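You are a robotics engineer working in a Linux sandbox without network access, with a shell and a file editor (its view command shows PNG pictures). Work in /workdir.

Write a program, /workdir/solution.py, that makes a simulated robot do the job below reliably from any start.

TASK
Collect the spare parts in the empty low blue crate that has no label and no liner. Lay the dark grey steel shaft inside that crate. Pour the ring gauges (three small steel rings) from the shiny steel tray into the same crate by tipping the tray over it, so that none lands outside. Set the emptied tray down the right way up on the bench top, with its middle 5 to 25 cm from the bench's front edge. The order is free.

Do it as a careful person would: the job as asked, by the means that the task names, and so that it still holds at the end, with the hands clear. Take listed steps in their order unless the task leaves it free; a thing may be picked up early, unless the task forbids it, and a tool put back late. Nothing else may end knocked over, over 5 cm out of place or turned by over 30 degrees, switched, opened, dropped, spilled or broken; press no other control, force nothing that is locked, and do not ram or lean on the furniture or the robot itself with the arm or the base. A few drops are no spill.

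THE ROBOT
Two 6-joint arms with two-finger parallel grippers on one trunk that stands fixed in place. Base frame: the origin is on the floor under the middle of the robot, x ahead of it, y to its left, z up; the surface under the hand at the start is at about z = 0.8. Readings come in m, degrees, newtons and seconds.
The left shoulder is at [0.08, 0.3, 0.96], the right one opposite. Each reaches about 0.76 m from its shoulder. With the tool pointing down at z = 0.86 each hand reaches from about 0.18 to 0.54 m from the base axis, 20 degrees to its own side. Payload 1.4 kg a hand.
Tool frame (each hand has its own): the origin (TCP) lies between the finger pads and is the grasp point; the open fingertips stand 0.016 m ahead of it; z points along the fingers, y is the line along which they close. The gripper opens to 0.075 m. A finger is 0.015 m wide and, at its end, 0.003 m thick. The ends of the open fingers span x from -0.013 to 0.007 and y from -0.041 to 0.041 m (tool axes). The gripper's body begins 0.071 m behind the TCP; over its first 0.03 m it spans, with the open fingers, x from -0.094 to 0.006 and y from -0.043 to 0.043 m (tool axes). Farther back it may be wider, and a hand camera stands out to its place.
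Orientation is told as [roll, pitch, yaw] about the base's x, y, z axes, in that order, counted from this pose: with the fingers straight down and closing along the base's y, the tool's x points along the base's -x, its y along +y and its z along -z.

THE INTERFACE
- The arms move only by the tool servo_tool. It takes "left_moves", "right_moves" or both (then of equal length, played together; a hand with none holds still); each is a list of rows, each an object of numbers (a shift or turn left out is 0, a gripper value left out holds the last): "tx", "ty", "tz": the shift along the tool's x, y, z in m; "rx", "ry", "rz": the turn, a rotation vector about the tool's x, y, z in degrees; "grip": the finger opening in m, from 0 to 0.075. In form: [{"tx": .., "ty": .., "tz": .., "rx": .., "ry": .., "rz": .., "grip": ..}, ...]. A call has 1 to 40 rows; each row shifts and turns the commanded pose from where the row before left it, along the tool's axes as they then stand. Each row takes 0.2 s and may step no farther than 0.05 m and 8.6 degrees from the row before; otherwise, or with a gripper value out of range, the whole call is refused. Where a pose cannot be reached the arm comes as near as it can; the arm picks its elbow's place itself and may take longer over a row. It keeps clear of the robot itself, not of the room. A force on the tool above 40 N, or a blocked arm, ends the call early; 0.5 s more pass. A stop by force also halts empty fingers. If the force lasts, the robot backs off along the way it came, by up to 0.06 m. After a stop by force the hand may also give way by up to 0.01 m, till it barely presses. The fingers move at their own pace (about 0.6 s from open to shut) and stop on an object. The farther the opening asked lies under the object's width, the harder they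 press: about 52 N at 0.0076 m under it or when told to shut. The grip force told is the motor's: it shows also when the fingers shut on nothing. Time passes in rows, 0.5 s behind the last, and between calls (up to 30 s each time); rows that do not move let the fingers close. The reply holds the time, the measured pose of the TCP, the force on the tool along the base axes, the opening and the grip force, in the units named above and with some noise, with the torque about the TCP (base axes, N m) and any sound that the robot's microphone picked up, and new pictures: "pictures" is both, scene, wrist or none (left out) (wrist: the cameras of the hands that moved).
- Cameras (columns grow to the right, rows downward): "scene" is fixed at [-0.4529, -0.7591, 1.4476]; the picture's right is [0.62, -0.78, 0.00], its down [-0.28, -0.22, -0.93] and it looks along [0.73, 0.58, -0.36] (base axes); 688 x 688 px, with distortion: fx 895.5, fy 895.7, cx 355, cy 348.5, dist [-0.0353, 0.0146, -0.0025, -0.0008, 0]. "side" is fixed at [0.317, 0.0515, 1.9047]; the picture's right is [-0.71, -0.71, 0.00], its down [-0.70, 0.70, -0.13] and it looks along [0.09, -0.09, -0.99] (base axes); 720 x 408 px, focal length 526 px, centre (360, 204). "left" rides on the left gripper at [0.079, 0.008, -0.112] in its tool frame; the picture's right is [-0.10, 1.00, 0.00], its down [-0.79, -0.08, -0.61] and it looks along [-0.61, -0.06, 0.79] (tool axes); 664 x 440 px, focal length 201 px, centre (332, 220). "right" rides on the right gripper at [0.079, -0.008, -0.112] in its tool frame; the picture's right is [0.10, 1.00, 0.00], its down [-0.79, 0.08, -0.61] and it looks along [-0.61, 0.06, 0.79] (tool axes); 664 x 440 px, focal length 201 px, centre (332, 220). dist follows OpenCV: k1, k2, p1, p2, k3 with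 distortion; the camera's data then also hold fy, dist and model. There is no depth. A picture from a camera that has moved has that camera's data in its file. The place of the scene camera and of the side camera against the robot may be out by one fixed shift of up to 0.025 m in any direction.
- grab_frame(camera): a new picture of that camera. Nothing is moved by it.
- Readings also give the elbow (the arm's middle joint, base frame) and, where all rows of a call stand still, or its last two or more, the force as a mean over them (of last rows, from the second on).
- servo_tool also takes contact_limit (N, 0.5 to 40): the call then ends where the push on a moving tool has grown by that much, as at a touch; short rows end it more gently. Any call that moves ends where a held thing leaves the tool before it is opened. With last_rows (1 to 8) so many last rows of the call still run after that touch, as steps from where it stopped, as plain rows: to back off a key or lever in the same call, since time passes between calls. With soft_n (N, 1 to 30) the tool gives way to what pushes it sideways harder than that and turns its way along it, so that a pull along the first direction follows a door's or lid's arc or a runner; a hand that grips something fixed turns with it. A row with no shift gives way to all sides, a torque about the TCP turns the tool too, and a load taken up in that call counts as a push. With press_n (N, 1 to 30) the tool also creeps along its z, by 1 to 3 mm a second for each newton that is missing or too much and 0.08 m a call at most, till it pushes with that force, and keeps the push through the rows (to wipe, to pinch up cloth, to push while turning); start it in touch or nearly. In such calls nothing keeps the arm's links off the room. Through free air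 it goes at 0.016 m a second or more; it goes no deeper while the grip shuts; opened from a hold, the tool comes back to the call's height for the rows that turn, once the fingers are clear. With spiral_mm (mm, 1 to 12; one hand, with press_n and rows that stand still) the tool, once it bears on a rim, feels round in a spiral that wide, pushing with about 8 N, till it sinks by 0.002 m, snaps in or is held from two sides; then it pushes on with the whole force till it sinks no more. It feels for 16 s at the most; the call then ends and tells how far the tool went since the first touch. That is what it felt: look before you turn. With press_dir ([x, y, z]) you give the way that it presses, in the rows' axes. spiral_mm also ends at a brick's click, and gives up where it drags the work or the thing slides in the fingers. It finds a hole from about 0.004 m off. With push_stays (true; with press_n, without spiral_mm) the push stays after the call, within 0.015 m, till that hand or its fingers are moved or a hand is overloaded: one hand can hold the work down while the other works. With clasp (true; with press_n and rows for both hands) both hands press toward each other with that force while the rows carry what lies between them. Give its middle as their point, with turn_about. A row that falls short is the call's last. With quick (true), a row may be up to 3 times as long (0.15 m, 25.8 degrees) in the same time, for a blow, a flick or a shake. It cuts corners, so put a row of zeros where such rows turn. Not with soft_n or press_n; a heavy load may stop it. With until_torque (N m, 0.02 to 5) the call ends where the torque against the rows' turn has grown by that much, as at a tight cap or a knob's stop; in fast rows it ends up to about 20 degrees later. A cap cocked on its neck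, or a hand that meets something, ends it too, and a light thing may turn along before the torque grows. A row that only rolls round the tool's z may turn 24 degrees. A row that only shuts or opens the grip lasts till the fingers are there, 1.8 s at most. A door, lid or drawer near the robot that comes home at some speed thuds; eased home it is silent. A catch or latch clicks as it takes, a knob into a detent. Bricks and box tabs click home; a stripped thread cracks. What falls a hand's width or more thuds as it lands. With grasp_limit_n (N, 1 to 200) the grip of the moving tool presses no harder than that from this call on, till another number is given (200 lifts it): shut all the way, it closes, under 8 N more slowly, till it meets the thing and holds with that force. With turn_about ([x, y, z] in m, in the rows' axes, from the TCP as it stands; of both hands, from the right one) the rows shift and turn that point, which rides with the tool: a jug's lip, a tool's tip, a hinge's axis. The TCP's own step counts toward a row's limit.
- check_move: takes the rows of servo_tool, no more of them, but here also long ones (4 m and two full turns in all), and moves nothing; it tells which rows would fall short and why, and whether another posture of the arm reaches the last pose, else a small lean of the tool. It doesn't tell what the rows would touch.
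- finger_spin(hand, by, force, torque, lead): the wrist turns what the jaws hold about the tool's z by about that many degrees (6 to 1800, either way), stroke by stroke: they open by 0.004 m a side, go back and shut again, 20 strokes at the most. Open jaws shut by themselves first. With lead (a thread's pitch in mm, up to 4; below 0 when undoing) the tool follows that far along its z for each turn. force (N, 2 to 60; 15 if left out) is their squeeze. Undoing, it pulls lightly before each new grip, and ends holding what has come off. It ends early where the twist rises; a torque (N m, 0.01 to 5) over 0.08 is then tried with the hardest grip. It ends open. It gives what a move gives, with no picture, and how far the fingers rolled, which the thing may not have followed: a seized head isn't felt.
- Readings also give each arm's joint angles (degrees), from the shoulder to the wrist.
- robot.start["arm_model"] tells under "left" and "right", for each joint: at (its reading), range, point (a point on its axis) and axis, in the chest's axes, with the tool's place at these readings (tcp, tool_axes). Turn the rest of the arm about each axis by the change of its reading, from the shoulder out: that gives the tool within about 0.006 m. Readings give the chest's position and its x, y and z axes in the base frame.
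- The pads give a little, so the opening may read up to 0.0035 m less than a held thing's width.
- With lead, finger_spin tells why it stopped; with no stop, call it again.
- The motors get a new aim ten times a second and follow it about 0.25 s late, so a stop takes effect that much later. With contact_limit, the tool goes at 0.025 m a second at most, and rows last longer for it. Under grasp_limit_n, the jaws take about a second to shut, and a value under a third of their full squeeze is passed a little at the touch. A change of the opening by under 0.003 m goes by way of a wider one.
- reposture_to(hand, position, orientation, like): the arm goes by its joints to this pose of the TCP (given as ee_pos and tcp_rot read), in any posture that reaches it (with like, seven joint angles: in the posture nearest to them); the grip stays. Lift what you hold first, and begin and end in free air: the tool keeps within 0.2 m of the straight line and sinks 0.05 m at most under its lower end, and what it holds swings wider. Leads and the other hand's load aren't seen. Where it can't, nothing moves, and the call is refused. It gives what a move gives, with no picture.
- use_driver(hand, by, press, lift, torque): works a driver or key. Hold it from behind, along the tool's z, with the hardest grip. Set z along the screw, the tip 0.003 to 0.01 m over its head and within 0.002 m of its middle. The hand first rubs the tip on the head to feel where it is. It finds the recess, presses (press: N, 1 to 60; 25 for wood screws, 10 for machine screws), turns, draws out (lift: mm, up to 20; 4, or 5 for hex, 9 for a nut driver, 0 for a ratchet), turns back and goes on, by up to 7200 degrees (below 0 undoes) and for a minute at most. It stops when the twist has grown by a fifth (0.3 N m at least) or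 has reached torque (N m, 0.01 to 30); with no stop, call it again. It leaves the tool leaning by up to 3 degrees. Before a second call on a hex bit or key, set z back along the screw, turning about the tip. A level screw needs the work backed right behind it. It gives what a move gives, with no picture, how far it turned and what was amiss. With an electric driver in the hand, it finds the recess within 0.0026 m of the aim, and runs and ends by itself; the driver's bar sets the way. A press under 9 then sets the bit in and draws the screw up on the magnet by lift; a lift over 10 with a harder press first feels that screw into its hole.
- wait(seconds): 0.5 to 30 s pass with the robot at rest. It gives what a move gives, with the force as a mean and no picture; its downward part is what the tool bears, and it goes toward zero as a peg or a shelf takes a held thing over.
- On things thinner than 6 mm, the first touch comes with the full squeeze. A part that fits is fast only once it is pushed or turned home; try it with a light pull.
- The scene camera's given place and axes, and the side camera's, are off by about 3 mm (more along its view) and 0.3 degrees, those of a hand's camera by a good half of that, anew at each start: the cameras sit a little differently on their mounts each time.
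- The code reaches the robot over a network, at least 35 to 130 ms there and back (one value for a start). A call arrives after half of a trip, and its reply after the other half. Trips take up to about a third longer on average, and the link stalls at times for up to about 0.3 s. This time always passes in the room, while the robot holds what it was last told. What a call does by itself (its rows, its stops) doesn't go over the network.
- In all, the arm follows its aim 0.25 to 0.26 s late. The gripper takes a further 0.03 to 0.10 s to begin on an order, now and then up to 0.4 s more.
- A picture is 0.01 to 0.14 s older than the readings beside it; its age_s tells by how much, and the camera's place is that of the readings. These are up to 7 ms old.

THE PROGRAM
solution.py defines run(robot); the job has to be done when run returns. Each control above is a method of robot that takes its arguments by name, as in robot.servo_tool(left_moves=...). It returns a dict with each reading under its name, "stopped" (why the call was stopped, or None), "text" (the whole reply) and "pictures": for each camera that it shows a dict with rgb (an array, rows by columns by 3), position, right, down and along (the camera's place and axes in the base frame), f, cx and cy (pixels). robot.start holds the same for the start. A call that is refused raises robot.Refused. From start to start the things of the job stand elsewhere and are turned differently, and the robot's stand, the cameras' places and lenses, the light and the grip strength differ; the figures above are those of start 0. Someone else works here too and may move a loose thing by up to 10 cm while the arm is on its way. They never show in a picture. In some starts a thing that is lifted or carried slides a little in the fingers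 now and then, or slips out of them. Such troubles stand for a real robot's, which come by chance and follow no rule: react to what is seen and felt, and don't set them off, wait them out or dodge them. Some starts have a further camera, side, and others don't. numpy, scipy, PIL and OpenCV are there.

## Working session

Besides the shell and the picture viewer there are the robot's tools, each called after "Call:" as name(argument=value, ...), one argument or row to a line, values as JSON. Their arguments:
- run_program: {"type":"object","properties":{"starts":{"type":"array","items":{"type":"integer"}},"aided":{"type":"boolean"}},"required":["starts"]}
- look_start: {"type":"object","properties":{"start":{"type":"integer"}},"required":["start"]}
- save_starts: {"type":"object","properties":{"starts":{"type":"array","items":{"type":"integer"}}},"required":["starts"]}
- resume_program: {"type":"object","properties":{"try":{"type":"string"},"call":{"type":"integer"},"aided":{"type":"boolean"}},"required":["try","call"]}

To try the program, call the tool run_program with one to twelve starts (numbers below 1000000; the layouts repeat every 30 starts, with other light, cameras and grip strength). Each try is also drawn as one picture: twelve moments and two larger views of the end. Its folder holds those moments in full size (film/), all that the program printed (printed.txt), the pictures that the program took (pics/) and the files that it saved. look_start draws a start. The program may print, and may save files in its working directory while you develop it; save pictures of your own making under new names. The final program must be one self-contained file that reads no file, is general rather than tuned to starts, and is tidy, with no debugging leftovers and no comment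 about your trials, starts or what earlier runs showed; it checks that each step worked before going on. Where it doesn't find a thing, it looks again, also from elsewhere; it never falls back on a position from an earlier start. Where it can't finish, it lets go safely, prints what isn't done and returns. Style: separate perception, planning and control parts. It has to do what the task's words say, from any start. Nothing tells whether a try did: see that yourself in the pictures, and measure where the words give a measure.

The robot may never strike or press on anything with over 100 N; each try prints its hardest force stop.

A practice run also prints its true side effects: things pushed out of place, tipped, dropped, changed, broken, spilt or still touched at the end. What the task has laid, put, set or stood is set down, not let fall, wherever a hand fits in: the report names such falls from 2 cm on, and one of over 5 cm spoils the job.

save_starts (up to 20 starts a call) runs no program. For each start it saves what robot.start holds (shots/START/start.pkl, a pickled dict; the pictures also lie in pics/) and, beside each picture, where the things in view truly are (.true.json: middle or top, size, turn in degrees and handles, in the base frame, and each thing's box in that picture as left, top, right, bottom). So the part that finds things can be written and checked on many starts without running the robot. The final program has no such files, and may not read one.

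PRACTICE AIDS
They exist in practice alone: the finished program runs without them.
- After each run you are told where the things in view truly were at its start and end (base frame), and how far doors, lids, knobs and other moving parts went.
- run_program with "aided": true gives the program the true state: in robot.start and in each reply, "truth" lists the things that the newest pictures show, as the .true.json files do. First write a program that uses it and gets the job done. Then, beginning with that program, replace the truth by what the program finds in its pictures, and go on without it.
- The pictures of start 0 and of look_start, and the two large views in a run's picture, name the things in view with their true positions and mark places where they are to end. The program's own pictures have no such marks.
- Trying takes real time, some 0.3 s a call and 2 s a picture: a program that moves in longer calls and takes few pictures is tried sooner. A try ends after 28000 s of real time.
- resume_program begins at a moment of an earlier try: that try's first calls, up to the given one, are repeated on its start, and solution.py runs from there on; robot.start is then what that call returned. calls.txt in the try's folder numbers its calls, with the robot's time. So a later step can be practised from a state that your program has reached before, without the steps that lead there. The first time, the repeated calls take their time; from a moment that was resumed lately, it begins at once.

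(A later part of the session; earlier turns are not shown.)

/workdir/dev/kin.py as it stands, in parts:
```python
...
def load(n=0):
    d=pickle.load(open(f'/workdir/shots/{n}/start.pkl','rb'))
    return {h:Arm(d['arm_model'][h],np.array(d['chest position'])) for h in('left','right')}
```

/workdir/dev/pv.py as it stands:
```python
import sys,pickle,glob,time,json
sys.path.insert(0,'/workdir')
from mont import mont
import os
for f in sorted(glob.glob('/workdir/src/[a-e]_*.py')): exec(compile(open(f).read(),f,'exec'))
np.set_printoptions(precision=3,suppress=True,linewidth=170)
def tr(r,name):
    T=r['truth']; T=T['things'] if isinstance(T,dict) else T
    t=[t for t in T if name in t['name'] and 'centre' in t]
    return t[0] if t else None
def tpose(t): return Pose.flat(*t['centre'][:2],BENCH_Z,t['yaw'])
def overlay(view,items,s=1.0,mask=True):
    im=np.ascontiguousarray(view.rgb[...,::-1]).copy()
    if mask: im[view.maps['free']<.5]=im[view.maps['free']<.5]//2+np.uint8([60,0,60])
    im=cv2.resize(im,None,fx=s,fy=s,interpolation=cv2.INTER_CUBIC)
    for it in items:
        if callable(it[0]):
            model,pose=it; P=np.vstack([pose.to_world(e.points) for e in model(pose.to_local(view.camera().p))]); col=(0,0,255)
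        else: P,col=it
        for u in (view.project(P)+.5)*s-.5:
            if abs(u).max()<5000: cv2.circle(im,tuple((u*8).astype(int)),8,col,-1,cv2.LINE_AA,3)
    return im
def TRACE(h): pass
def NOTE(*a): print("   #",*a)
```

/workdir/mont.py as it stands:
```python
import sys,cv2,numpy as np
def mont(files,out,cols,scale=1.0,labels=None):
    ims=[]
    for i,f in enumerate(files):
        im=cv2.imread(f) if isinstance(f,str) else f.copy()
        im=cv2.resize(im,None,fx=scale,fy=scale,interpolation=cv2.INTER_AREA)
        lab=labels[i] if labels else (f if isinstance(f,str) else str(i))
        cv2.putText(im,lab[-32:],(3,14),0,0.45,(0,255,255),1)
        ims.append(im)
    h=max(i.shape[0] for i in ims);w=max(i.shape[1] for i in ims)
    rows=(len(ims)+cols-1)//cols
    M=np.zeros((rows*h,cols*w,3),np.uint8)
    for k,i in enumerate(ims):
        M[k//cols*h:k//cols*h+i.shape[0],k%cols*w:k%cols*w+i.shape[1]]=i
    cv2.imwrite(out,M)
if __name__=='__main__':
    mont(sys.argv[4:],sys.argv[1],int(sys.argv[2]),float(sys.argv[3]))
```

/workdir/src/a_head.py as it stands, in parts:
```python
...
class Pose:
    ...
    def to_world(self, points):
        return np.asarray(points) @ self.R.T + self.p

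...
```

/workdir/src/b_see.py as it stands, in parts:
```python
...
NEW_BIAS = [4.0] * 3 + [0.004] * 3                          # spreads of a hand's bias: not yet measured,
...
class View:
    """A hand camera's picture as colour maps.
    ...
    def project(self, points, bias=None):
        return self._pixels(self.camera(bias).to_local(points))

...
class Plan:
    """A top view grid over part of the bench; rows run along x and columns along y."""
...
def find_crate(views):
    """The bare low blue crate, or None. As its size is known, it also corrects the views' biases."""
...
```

Call:
run_program(
  starts=[124,125,127,128,129],
)

```text
start 124: the program ran to its end; ended at 182 s after 99 calls; force stops 0; side effects: none; picture: runs/016_start124/film.png
truly, at the start (base frame, m): dark steel shaft middle [0.462, 0.292, 0.805], turned -170.0 degrees; empty low crate top [0.475, 0.0, 0.814], turned 0.0 degrees; steel wash tray middle [0.47, -0.32, 0.822], turned 0.0 degrees; empty low crate middle [0.475, 0.0, 0.837], turned 0.0 degrees; 12 mm GO ring gauge middle [0.378, -0.32, 0.809], turned -90.0 degrees; 6 mm GO ring gauge middle [0.47, -0.32, 0.809], turned -90.0 degrees; 5 mm GO ring gauge middle [0.424, -0.32, 0.809], turned -90.0 degrees; front of the inspection bench top [0.465, -0.55, 0.8], turned -90.0 degrees; 8 mm GO ring gauge middle [0.635, -0.285, 0.805], turned -103.0 degrees; 10 mm GO ring gauge middle [0.635, -0.205, 0.805], turned -78.0 degrees; dial needle middle [0.664, -0.48, 0.931], turned to -0.1 degrees (shut 0.0, open 576.0); dial plunger middle [0.675, -0.48, 0.874], slid to -0.0 (shut 0.0, open 0.008); dial arm middle [0.688, -0.484, 0.925], turned to -0.0 degrees (shut 0.0, open 100.0); lid of the gauge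 case middle [0.779, -0.25, 0.824], turned to -0.0 degrees (shut 0.0, open 105.0); wooden gauge case middle [0.78, -0.25, 0.81], turned -90.0 degrees; steel shaft middle [0.751, -0.056, 0.805], turned -180.0 degrees
truly, at the end (base frame, m): dark steel shaft middle [0.409, 0.011, 0.819], turned -101.0 degrees; empty low crate top [0.475, 0.0, 0.814], turned 0.0 degrees; steel wash tray middle [0.459, -0.44, 0.822], turned -76.0 degrees; empty low crate middle [0.475, 0.0, 0.837], turned 0.0 degrees; 12 mm GO ring gauge middle [0.475, 0.06, 0.819], turned -98.0 degrees; 6 mm GO ring gauge middle [0.454, 0.095, 0.819], turned 75.0 degrees; 5 mm GO ring gauge middle [0.496, 0.034, 0.819], turned -105.0 degrees; front of the inspection bench top [0.465, -0.55, 0.8], turned -90.0 degrees; 10 mm GO ring gauge middle [0.635, -0.205, 0.805], turned -78.0 degrees; 8 mm GO ring gauge middle [0.636, -0.285, 0.805], turned -104.0 degrees; left bench drawer middle [0.493, 0.18, 0.652], slid to 0.0 (shut 0.0, open 0.34)
truly, parts that move: dial needle turns from 0 (shut) to 576 (open) degrees: -0.1 at the start, -0.1 to -0.1 on the way, -0.1 at the end; dial plunger slides from 0 (shut) to 8 (open) mm: -0 at the start, -0 to -0 on the way, -0 at the end; dial arm turns from 0 (shut) to 100 (open) degrees: -0 at the start, -0 to -0 on the way, -0 at the end; lid of the gauge case turns from 0 (shut) to 105 (open) degrees: -0 at the start, -0 to -0 on the way, -0 at the end; left bench drawer slides from 0 (shut) to 340 (open) mm: 0 at the start, 0 to 0 on the way, 0 at the end; sliding jaw of the caliper slides from 0 (shut) to 130 (open) mm: 20 at the start, 20 to 20 on the way, 20 at the end
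test drop left [0.455 0.297 0.915]
Setback: the left hand has lost what it held.
The job is done.

start 125: the program ran to its end; ended at 398 s after 212 calls; force stops 0; side effects: none; picture: runs/016_start125/film.png
truly, at the start (base frame, m): dark steel shaft middle [0.425, 0.272, 0.805], turned -15.0 degrees; empty low crate top [0.475, -0.05, 0.814], turned 0.0 degrees; steel wash tray middle [0.47, -0.37, 0.822], turned 0.0 degrees; empty low crate middle [0.475, -0.05, 0.837], turned 0.0 degrees; 12 mm GO ring gauge middle [0.378, -0.37, 0.809], turned -90.0 degrees; 6 mm GO ring gauge middle [0.47, -0.37, 0.809], turned -90.0 degrees; 5 mm GO ring gauge middle [0.424, -0.37, 0.809], turned -90.0 degrees; front of the inspection bench top [0.465, -0.6, 0.8], turned -90.0 degrees; 8 mm GO ring gauge middle [0.635, -0.335, 0.805], turned -103.0 degrees; 10 mm GO ring gauge middle [0.635, -0.255, 0.805], turned -78.0 degrees; left bench drawer middle [0.493, 0.13, 0.652], slid to 0.0 (shut 0.0, open 0.34); steel shaft middle [0.696, 0.248, 0.819], turned -90.0 degrees; steel shaft middle [0.706, 0.251, 0.819], turned -90.0 degrees; steel shaft middle [0.716, 0.251, 0.819], turned -90.0 degrees; steel shaft middle [0.726, 0.251, 0.819], turned -90.0 degrees; steel shaft middle [0.737, 0.249, 0.819], turned -90.0 degrees
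truly, at the end (base frame, m): dark steel shaft middle [0.437, -0.015, 0.819], turned 80.0 degrees; empty low crate top [0.475, -0.05, 0.814], turned 0.0 degrees; steel wash tray middle [0.456, -0.484, 0.822], turned -76.0 degrees; empty low crate middle [0.475, -0.05, 0.837], turned 0.0 degrees; 12 mm GO ring gauge middle [0.466, -0.064, 0.825], turned -40.0 degrees; 6 mm GO ring gauge middle [0.442, -0.05, 0.825], turned -113.0 degrees; 5 mm GO ring gauge middle [0.459, -0.022, 0.819], turned -43.0 degrees; front of the inspection bench top [0.465, -0.6, 0.8], turned -90.0 degrees; 8 mm GO ring gauge middle [0.636, -0.335, 0.805], turned -103.0 degrees; dial arm middle [0.688, -0.534, 0.925], turned to -0.0 degrees (shut 0.0, open 100.0); 10 mm GO ring gauge middle [0.635, -0.255, 0.805], turned -78.0 degrees
truly, parts that move: left bench drawer slides from 0 (shut) to 340 (open) mm: 0 at the start, 0 to 0 on the way, 0 at the end; dial needle turns from 0 (shut) to 576 (open) degrees: -0.1 at the start, -0.1 to -0.1 on the way, -0.1 at the end; dial plunger slides from 0 (shut) to 8 (open) mm: -0 at the start, -0 to -0 on the way, -0 at the end; dial arm turns from 0 (shut) to 100 (open) degrees: -0 at the start, -0 to -0 on the way, -0 at the end; lid of the gauge case turns from 0 (shut) to 105 (open) degrees: -0 at the start, -0 to -0 on the way, -0 at the end; sliding jaw of the caliper slides from 0 (shut) to 130 (open) mm: 20 at the start, 20 to 20 on the way, 20 at the end
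test drop left [0.42  0.23  0.922]
Setback: the left hand has lost what it held.
The job is done.

start 127: the program ran to its end; ended at 179 s after 101 calls; force stops 0; side effects: none; picture: runs/016_start127/film.png
truly, at the start (base frame, m): dark steel shaft middle [0.474, 0.358, 0.805], turned 17.0 degrees; empty low crate top [0.475, 0.0, 0.814], turned 0.0 degrees; steel wash tray middle [0.47, -0.32, 0.822], turned 0.0 degrees; empty low crate middle [0.475, 0.0, 0.837], turned 0.0 degrees; 12 mm GO ring gauge middle [0.378, -0.32, 0.809], turned -90.0 degrees; 6 mm GO ring gauge middle [0.47, -0.32, 0.809], turned -90.0 degrees; 5 mm GO ring gauge middle [0.424, -0.32, 0.809], turned -90.0 degrees; front of the inspection bench top [0.465, -0.55, 0.8], turned -90.0 degrees; 8 mm GO ring gauge middle [0.635, -0.285, 0.805], turned -103.0 degrees; 10 mm GO ring gauge middle [0.635, -0.205, 0.805], turned -78.0 degrees; left bench drawer middle [0.493, 0.18, 0.652], slid to 0.0 (shut 0.0, open 0.34); steel shaft middle [0.716, 0.301, 0.819], turned -90.0 degrees; steel shaft middle [0.726, 0.301, 0.819], turned -90.0 degrees; steel shaft middle [0.737, 0.299, 0.819], turned -90.0 degrees; dial arm middle [0.688, -0.484, 0.925], turned to -0.0 degrees (shut 0.0, open 100.0); lid of the gauge case middle [0.779, -0.25, 0.824], turned to -0.0 degrees (shut 0.0, open 105.0)
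truly, at the end (base frame, m): dark steel shaft middle [0.418, -0.034, 0.819], turned -89.0 degrees; empty low crate top [0.475, 0.0, 0.814], turned 0.0 degrees; steel wash tray middle [0.461, -0.439, 0.822], turned -75.0 degrees; empty low crate middle [0.475, 0.0, 0.837], turned 0.0 degrees; 12 mm GO ring gauge middle [0.46, -0.029, 0.825], turned -54.0 degrees; 6 mm GO ring gauge middle [0.468, -0.006, 0.819], turned -48.0 degrees; 5 mm GO ring gauge middle [0.44, 0.006, 0.824], turned -90.0 degrees; front of the inspection bench top [0.465, -0.55, 0.8], turned -90.0 degrees; 10 mm GO ring gauge middle [0.635, -0.205, 0.805], turned -78.0 degrees; 8 mm GO ring gauge middle [0.636, -0.285, 0.805], turned -104.0 degrees; left bench drawer middle [0.493, 0.18, 0.652], slid to 0.0 (shut 0.0, open 0.34)
truly, parts that move: left bench drawer slides from 0 (shut) to 340 (open) mm: 0 at the start, 0 to 0 on the way, 0 at the end; dial arm turns from 0 (shut) to 100 (open) degrees: -0 at the start, -0 to -0 on the way, -0 at the end; lid of the gauge case turns from 0 (shut) to 105 (open) degrees: -0 at the start, -0 to -0 on the way, -0 at the end; dial plunger slides from 0 (shut) to 8 (open) mm: -0 at the start, -0 to -0 on the way, -0 at the end; sliding jaw of the caliper slides from 0 (shut) to 130 (open) mm: 20 at the start, 20 to 20 on the way, 20 at the end
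test drop left [0.445 0.241 0.927]
Setback: the left hand has lost what it held.
The job is done.

start 128: the program ran to its end; ended at 175 s after 98 calls; force stops 0; side effects: none; picture: runs/016_start128/film.png
truly, at the start (base frame, m): dark steel shaft middle [0.471, 0.302, 0.805], turned 5.0 degrees; empty low crate top [0.475, 0.0, 0.814], turned 0.0 degrees; steel wash tray middle [0.47, -0.32, 0.822], turned 0.0 degrees; empty low crate middle [0.475, 0.0, 0.837], turned 0.0 degrees; 12 mm GO ring gauge middle [0.378, -0.32, 0.809], turned -90.0 degrees; 6 mm GO ring gauge middle [0.47, -0.32, 0.809], turned -90.0 degrees; 5 mm GO ring gauge middle [0.424, -0.32, 0.809], turned -90.0 degrees; front of the inspection bench top [0.465, -0.55, 0.8], turned -90.0 degrees; 8 mm GO ring gauge middle [0.635, -0.285, 0.805], turned -103.0 degrees; 10 mm GO ring gauge middle [0.635, -0.205, 0.805], turned -78.0 degrees; dial needle middle [0.664, -0.48, 0.931], turned to -0.1 degrees (shut 0.0, open 576.0); dial plunger middle [0.675, -0.48, 0.874], slid to -0.0 (shut 0.0, open 0.008); dial arm middle [0.688, -0.484, 0.925], turned to -0.0 degrees (shut 0.0, open 100.0); lid of the gauge case middle [0.779, -0.25, 0.824], turned to -0.0 degrees (shut 0.0, open 105.0); wooden gauge case middle [0.78, -0.25, 0.81], turned -90.0 degrees; steel shaft middle [0.751, -0.056, 0.805], turned -180.0 degrees
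truly, at the end (base frame, m): dark steel shaft middle [0.418, 0.019, 0.819], turned -90.0 degrees; empty low crate top [0.475, 0.0, 0.814], turned 0.0 degrees; steel wash tray middle [0.455, -0.442, 0.822], turned -75.0 degrees; empty low crate middle [0.475, 0.0, 0.837], turned 0.0 degrees; 12 mm GO ring gauge middle [0.482, -0.043, 0.819], turned 54.0 degrees; 6 mm GO ring gauge middle [0.443, -0.022, 0.819], turned -131.0 degrees; 5 mm GO ring gauge middle [0.429, 0.012, 0.825], turned 0.0 degrees; front of the inspection bench top [0.465, -0.55, 0.8], turned -90.0 degrees; 10 mm GO ring gauge middle [0.635, -0.205, 0.805], turned -78.0 degrees; 8 mm GO ring gauge middle [0.638, -0.285, 0.805], turned -104.0 degrees; left bench drawer middle [0.493, 0.18, 0.652], slid to 0.0 (shut 0.0, open 0.34)
truly, parts that move: dial needle turns from 0 (shut) to 576 (open) degrees: -0.1 at the start, -0.1 to -0.1 on the way, -0.1 at the end; dial plunger slides from 0 (shut) to 8 (open) mm: -0 at the start, -0 to -0 on the way, -0 at the end; dial arm turns from 0 (shut) to 100 (open) degrees: -0 at the start, -0 to -0 on the way, -0 at the end; lid of the gauge case turns from 0 (shut) to 105 (open) degrees: -0 at the start, -0 to -0 on the way, -0 at the end; left bench drawer slides from 0 (shut) to 340 (open) mm: 0 at the start, 0 to 0 on the way, 0 at the end; sliding jaw of the caliper slides from 0 (shut) to 130 (open) mm: 20 at the start, 20 to 20 on the way, 20 at the end
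test drop left [0.454 0.297 0.913]
Setback: the left hand has lost what it held.
The job is done.

start 129: the program ran to its end; ended at 181 s after 107 calls; force stops 0; side effects: none; picture: runs/016_start129/film.png
truly, at the start (base frame, m): dark steel shaft middle [0.371, 0.24, 0.805], turned 178.0 degrees; empty low crate top [0.425, -0.05, 0.814], turned 0.0 degrees; steel wash tray middle [0.42, -0.37, 0.822], turned 0.0 degrees; empty low crate middle [0.425, -0.05, 0.837], turned 0.0 degrees; 12 mm GO ring gauge middle [0.328, -0.37, 0.809], turned -90.0 degrees; 6 mm GO ring gauge middle [0.42, -0.37, 0.809], turned -90.0 degrees; 5 mm GO ring gauge middle [0.374, -0.37, 0.809], turned -90.0 degrees; front of the inspection bench top [0.415, -0.6, 0.8], turned -90.0 degrees; 8 mm GO ring gauge middle [0.585, -0.335, 0.805], turned -103.0 degrees; 10 mm GO ring gauge middle [0.585, -0.255, 0.805], turned -78.0 degrees; steel shaft middle [0.646, 0.248, 0.819], turned -90.0 degrees; steel shaft middle [0.656, 0.251, 0.819], turned -90.0 degrees; steel shaft middle [0.666, 0.251, 0.819], turned -90.0 degrees; steel shaft middle [0.676, 0.251, 0.819], turned -90.0 degrees; left bench drawer middle [0.443, 0.13, 0.652], slid to 0.0 (shut 0.0, open 0.34); steel shaft middle [0.687, 0.249, 0.819], turned -90.0 degrees
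truly, at the end (base frame, m): dark steel shaft middle [0.357, -0.074, 0.819], turned 92.0 degrees; empty low crate top [0.425, -0.05, 0.814], turned 0.0 degrees; steel wash tray middle [0.39, -0.491, 0.822], turned -76.0 degrees; empty low crate middle [0.425, -0.05, 0.837], turned 0.0 degrees; 12 mm GO ring gauge middle [0.342, -0.14, 0.824], turned 21.0 degrees; 6 mm GO ring gauge middle [0.523, -0.116, 0.819], turned -128.0 degrees; 5 mm GO ring gauge middle [0.309, -0.063, 0.819], turned 19.0 degrees; front of the inspection bench top [0.415, -0.6, 0.8], turned -90.0 degrees; 10 mm GO ring gauge middle [0.585, -0.255, 0.805], turned -78.0 degrees; 8 mm GO ring gauge middle [0.585, -0.335, 0.805], turned -103.0 degrees; steel shaft middle [0.646, 0.248, 0.819], turned -90.0 degrees; steel shaft middle [0.656, 0.251, 0.819], turned -90.0 degrees; steel shaft middle [0.666, 0.251, 0.819], turned -90.0 degrees; steel shaft middle [0.676, 0.251, 0.819], turned -90.0 degrees; left bench drawer middle [0.443, 0.13, 0.652], slid to 0.0 (shut 0.0, open 0.34); steel shaft middle [0.687, 0.249, 0.819], turned -90.0 degrees
truly, parts that move: left bench drawer slides from 0 (shut) to 340 (open) mm: 0 at the start, 0 to 0 on the way, 0 at the end; dial needle turns from 0 (shut) to 576 (open) degrees: -0.1 at the start, -0.1 to -0.1 on the way, -0.1 at the end; dial plunger slides from 0 (shut) to 8 (open) mm: -0 at the start, -0 to -0 on the way, -0 at the end; dial arm turns from 0 (shut) to 100 (open) degrees: -0 at the start, -0 to -0 on the way, -0 at the end; lid of the gauge case turns from 0 (shut) to 105 (open) degrees: -0 at the start, -0 to -0 on the way, -0 at the end
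test drop left [0.361 0.126 0.927]
Setback: the left hand has lost what it held.
Setback: a move of the left hand ended badly (out of reach).
Setback: a move of the left hand ended badly (out of reach).
The job is done.
```

```bash
cd /workdir/runs && grep -h 'scene\|>> tip' 016_start125/trace.txt | sed 's/bias.*//; s/.*shaft/shaft/' | tr '\n' ';'; echo; grep -h -i 'thud\|sound' 015_start12[036]/trace.txt 016_start12[59]/trace.txt | sed 's/.*q=\[[^]]*\]//' | cut -c1-200; grep -B4 -m2 'SETBACK in [a-z_]* a move' 016_start129/trace.txt | cut -c1-330;  grep '# shaft' 009_start90/trace.txt; cd ../dev; cat > s28.py <<'E'
from pv import *
log=pickle.load(open('/workdir/runs/016_start125/log.pkl','rb')); ims=[]
i=max(k for k,e in enumerate(log) if e[3]=='set_tray_down' and not any(x[3]=='take_tray' for x in log[[j for j,y in enumerate(log) if y[3]=='set_tray_down'][0]:k]))
V=[View(r,n,b,NEW_BIAS) for n,b,r,*_ in log[i+1:i+7]]
for k in range(0,6,2): c=find_crate(V[k:k+2])
plan = Plan((-.1,-.1), (.06,.1), 0.0005)
P=c.to_world(np.dstack([plan.xy,np.full(plan.xy.shape[:2],.022)]))
for v in V:
    im=cv2.remap(np.ascontiguousarray(v.rgb[...,::-1]),v.project(P).astype(np.float32),None,cv2.INTER_CUBIC); ims.append(im)
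mont(ims,'/workdir/v/a.png',3,1)
E
python3 s28.py
```

```text
shaft [0.422 0.272 0.805]/-15.1 rings 0 ;shaft [0.408 0.23  0.805]/-1.1 rings 0 ;shaft [ 0.439 -0.013  0.819]/81.2 rings 0 ;# >> tip_tray;shaft [ 0.434 -0.011  0.819]/81.2 rings 2 ;shaft [ 0.434 -0.011  0.819]/81.2 rings 2 ;shaft [ 0.434 -0.011  0.819]/81.2 rings 2 ;# >> tip_tray;shaft [ 0.432 -0.013  0.819]/80.8 rings 2 ;shaft [ 0.432 -0.013  0.819]/80.8 rings 2 ;shaft [ 0.432 -0.013  0.819]/80.8 rings 2 ;# >> tip_tray;shaft [ 0.43  -0.014  0.819]/80.7 rings 2 ;shaft [ 0.43  -0.014  0.819]/80.7 rings 2 ;shaft [ 0.43  -0.014  0.819]/80.7 rings 3 ;
  heard: thud, thud, thud
  heard: thud, thud, thud
  heard: thud, thud
  heard: thud
  heard: thud, thud
  heard: thud, thud
t=80.3 l p=[ 0.36  -0.052  0.84 ] z=[ 0.14 -0.03 -0.99] lag=[11 -6 21] F=[1.6, -0.5, 5.0] op=0.0297 q=[54, 50, 66, 55, 96, -39]  
t=82.0 l p=[ 0.352 -0.044  0.911] z=[ 0.09  0.01 -1.  ] lag=[ 3  2 -5] F=[-2.6, 6.0, -2.6] op=0.0301 q=[54, 50, 50, 75, 96, -39]  
# >> survey
t=83.0 l p=[ 0.352 -0.044  0.926] z=[ 0.09  0.01 -1.  ] lag=[  3   2 -18] F=[-2.4, 3.5, -2.5] op=0.0301 q=[54, 50, 46, 79, 96, -39]  left hand out of reach, approached as far as the arm can: row 2 (row 2: the arm would meet the other arm; short by 0.015 m and 0.0 degrees)
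# SETBACK in survey a move of the left hand ended badly (out of reach)
--
# reposture
t=86.7 r p=[ 0.32  -0.208  1.051] z=[ 0.28  0.01 -0.96] lag=[0 0 0] F=[-0.4, -0.5, 0.4] op=0.0 q=[19, -2, 90, 77, 95, 19]  
# >> survey
t=87.5 l p=[ 0.352 -0.043  0.93 ] z=[ 0.1   0.01 -1.  ] lag=[  0   1 -10] F=[-5.6, 8.6, -2.6] op=0.0301 q=[54, 50, 45, 80, 96, -39]  left hand out of reach, approached as far as the arm can: row 1 (row 1: the arm would meet the other arm; short by 0.01 m and 0.0 degrees)
# SETBACK in survey a move of the left hand ended badly (out of reach)
# shaft_grasp [0.407 0.326 0.816]/178.5
# shaft [0.445 0.325 0.805]/-1.2
# shaft_grasp [0.442 0.325 0.816]/178.8
# shaft [0.449 0.325 0.805]/-1.8
# shaft_place [0.415 0.055 0.83 ]/89.6
```

View /workdir/v/a.png

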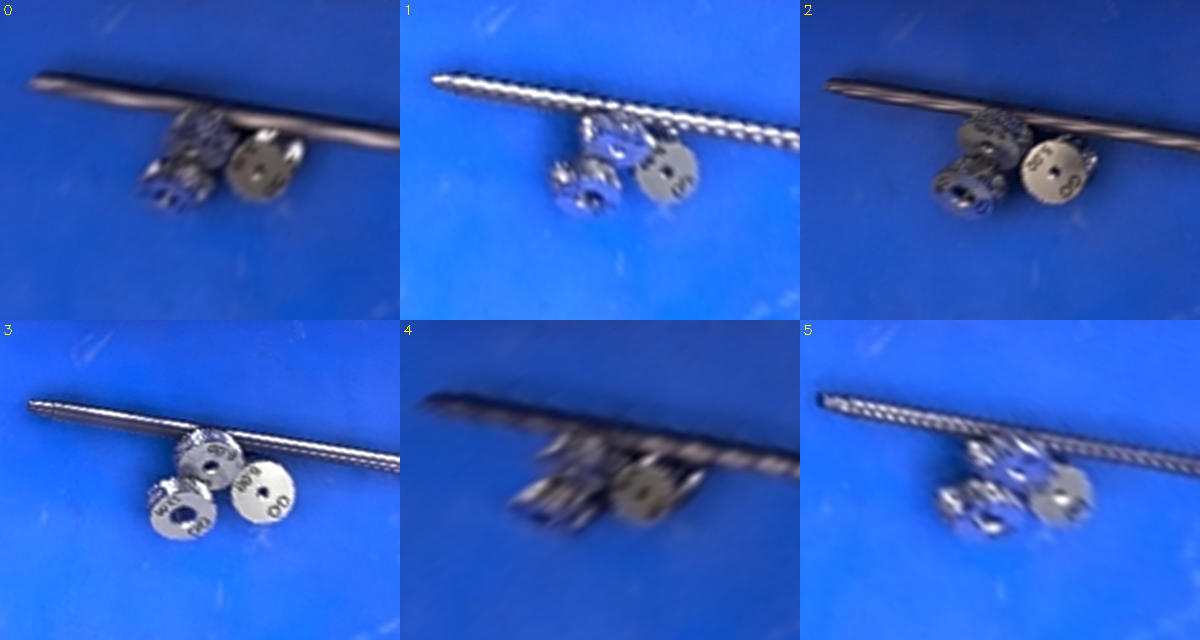

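```bash
cd /workdir; ls; ls dev src runs; wc -l src/*; cat build.sh
```

```text
__pycache__
build.sh
dev
mont.py
pics
runs
shots
solution.py
src
start0
tools_list.py
v
dev:
aik.py
bias.pkl
ctx.sh
e1.py
e2.py
e3.py
e4.py
e5.py
ed.py
exlib.py
kin.py
match.pkl
pv.py
s1.py
s10.py
s11.py
s12.py
s13.py
s14.py
s15.py
s16.py
s17.py
s18.py
s19.py
s2.py
s20.py
s21.py
s22.py
s23.py
s24.py
s25.py
s26.py
s27.py
s28.py
s3.py
s4.py
s5.py
s6.py
s7.py
s8.py
s9.py
scenes.pkl
sim.py
t2.py
t3.py
t4.py
t5.py
t_drop.py
t_pour.py
t_pour2.py
t_slip.py
trace.py
vis.py

runs:
002_start0
003_start1
004_start1
005_start0
005_start4
005_start7
006_start32
006_start33
006_start36
006_start39
006_start44
006_start48
007_start60
007_start62
007_start66
007_start69
007_start71
007_start74
007_start77
007_start78
008_start60
008_start62
008_start74
009_start100
009_start101
009_start90
009_start91
009_start92
009_start93
009_start94
009_start95
009_start96
009_start97
009_start98
009_start99
010_start101
011_start101
012_start92
013_start121
013_start122
013_start126
013_start131
013_start134
013_start138
014_start121
015_start120
015_start123
015_start126
015_start132
015_start133
015_start134
015_start135
015_start138
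016_start124
016_start125
016_start127
016_start128
016_start129

src:
a_head.py
b_see.py
c_plan.py
d_ctl.py
e_job.py
  147 src/a_head.py
  513 src/b_see.py
  273 src/c_plan.py
  168 src/d_ctl.py
  223 src/e_job.py
 1324 total
cd /workdir; if [ "$1" = final ]; then cat src/[a-e]_*.py > solution.py; else cat src/[a-e]_*.py dev/trace.py $1 > solution.py; fi; python3 -m py_compile solution.py
```

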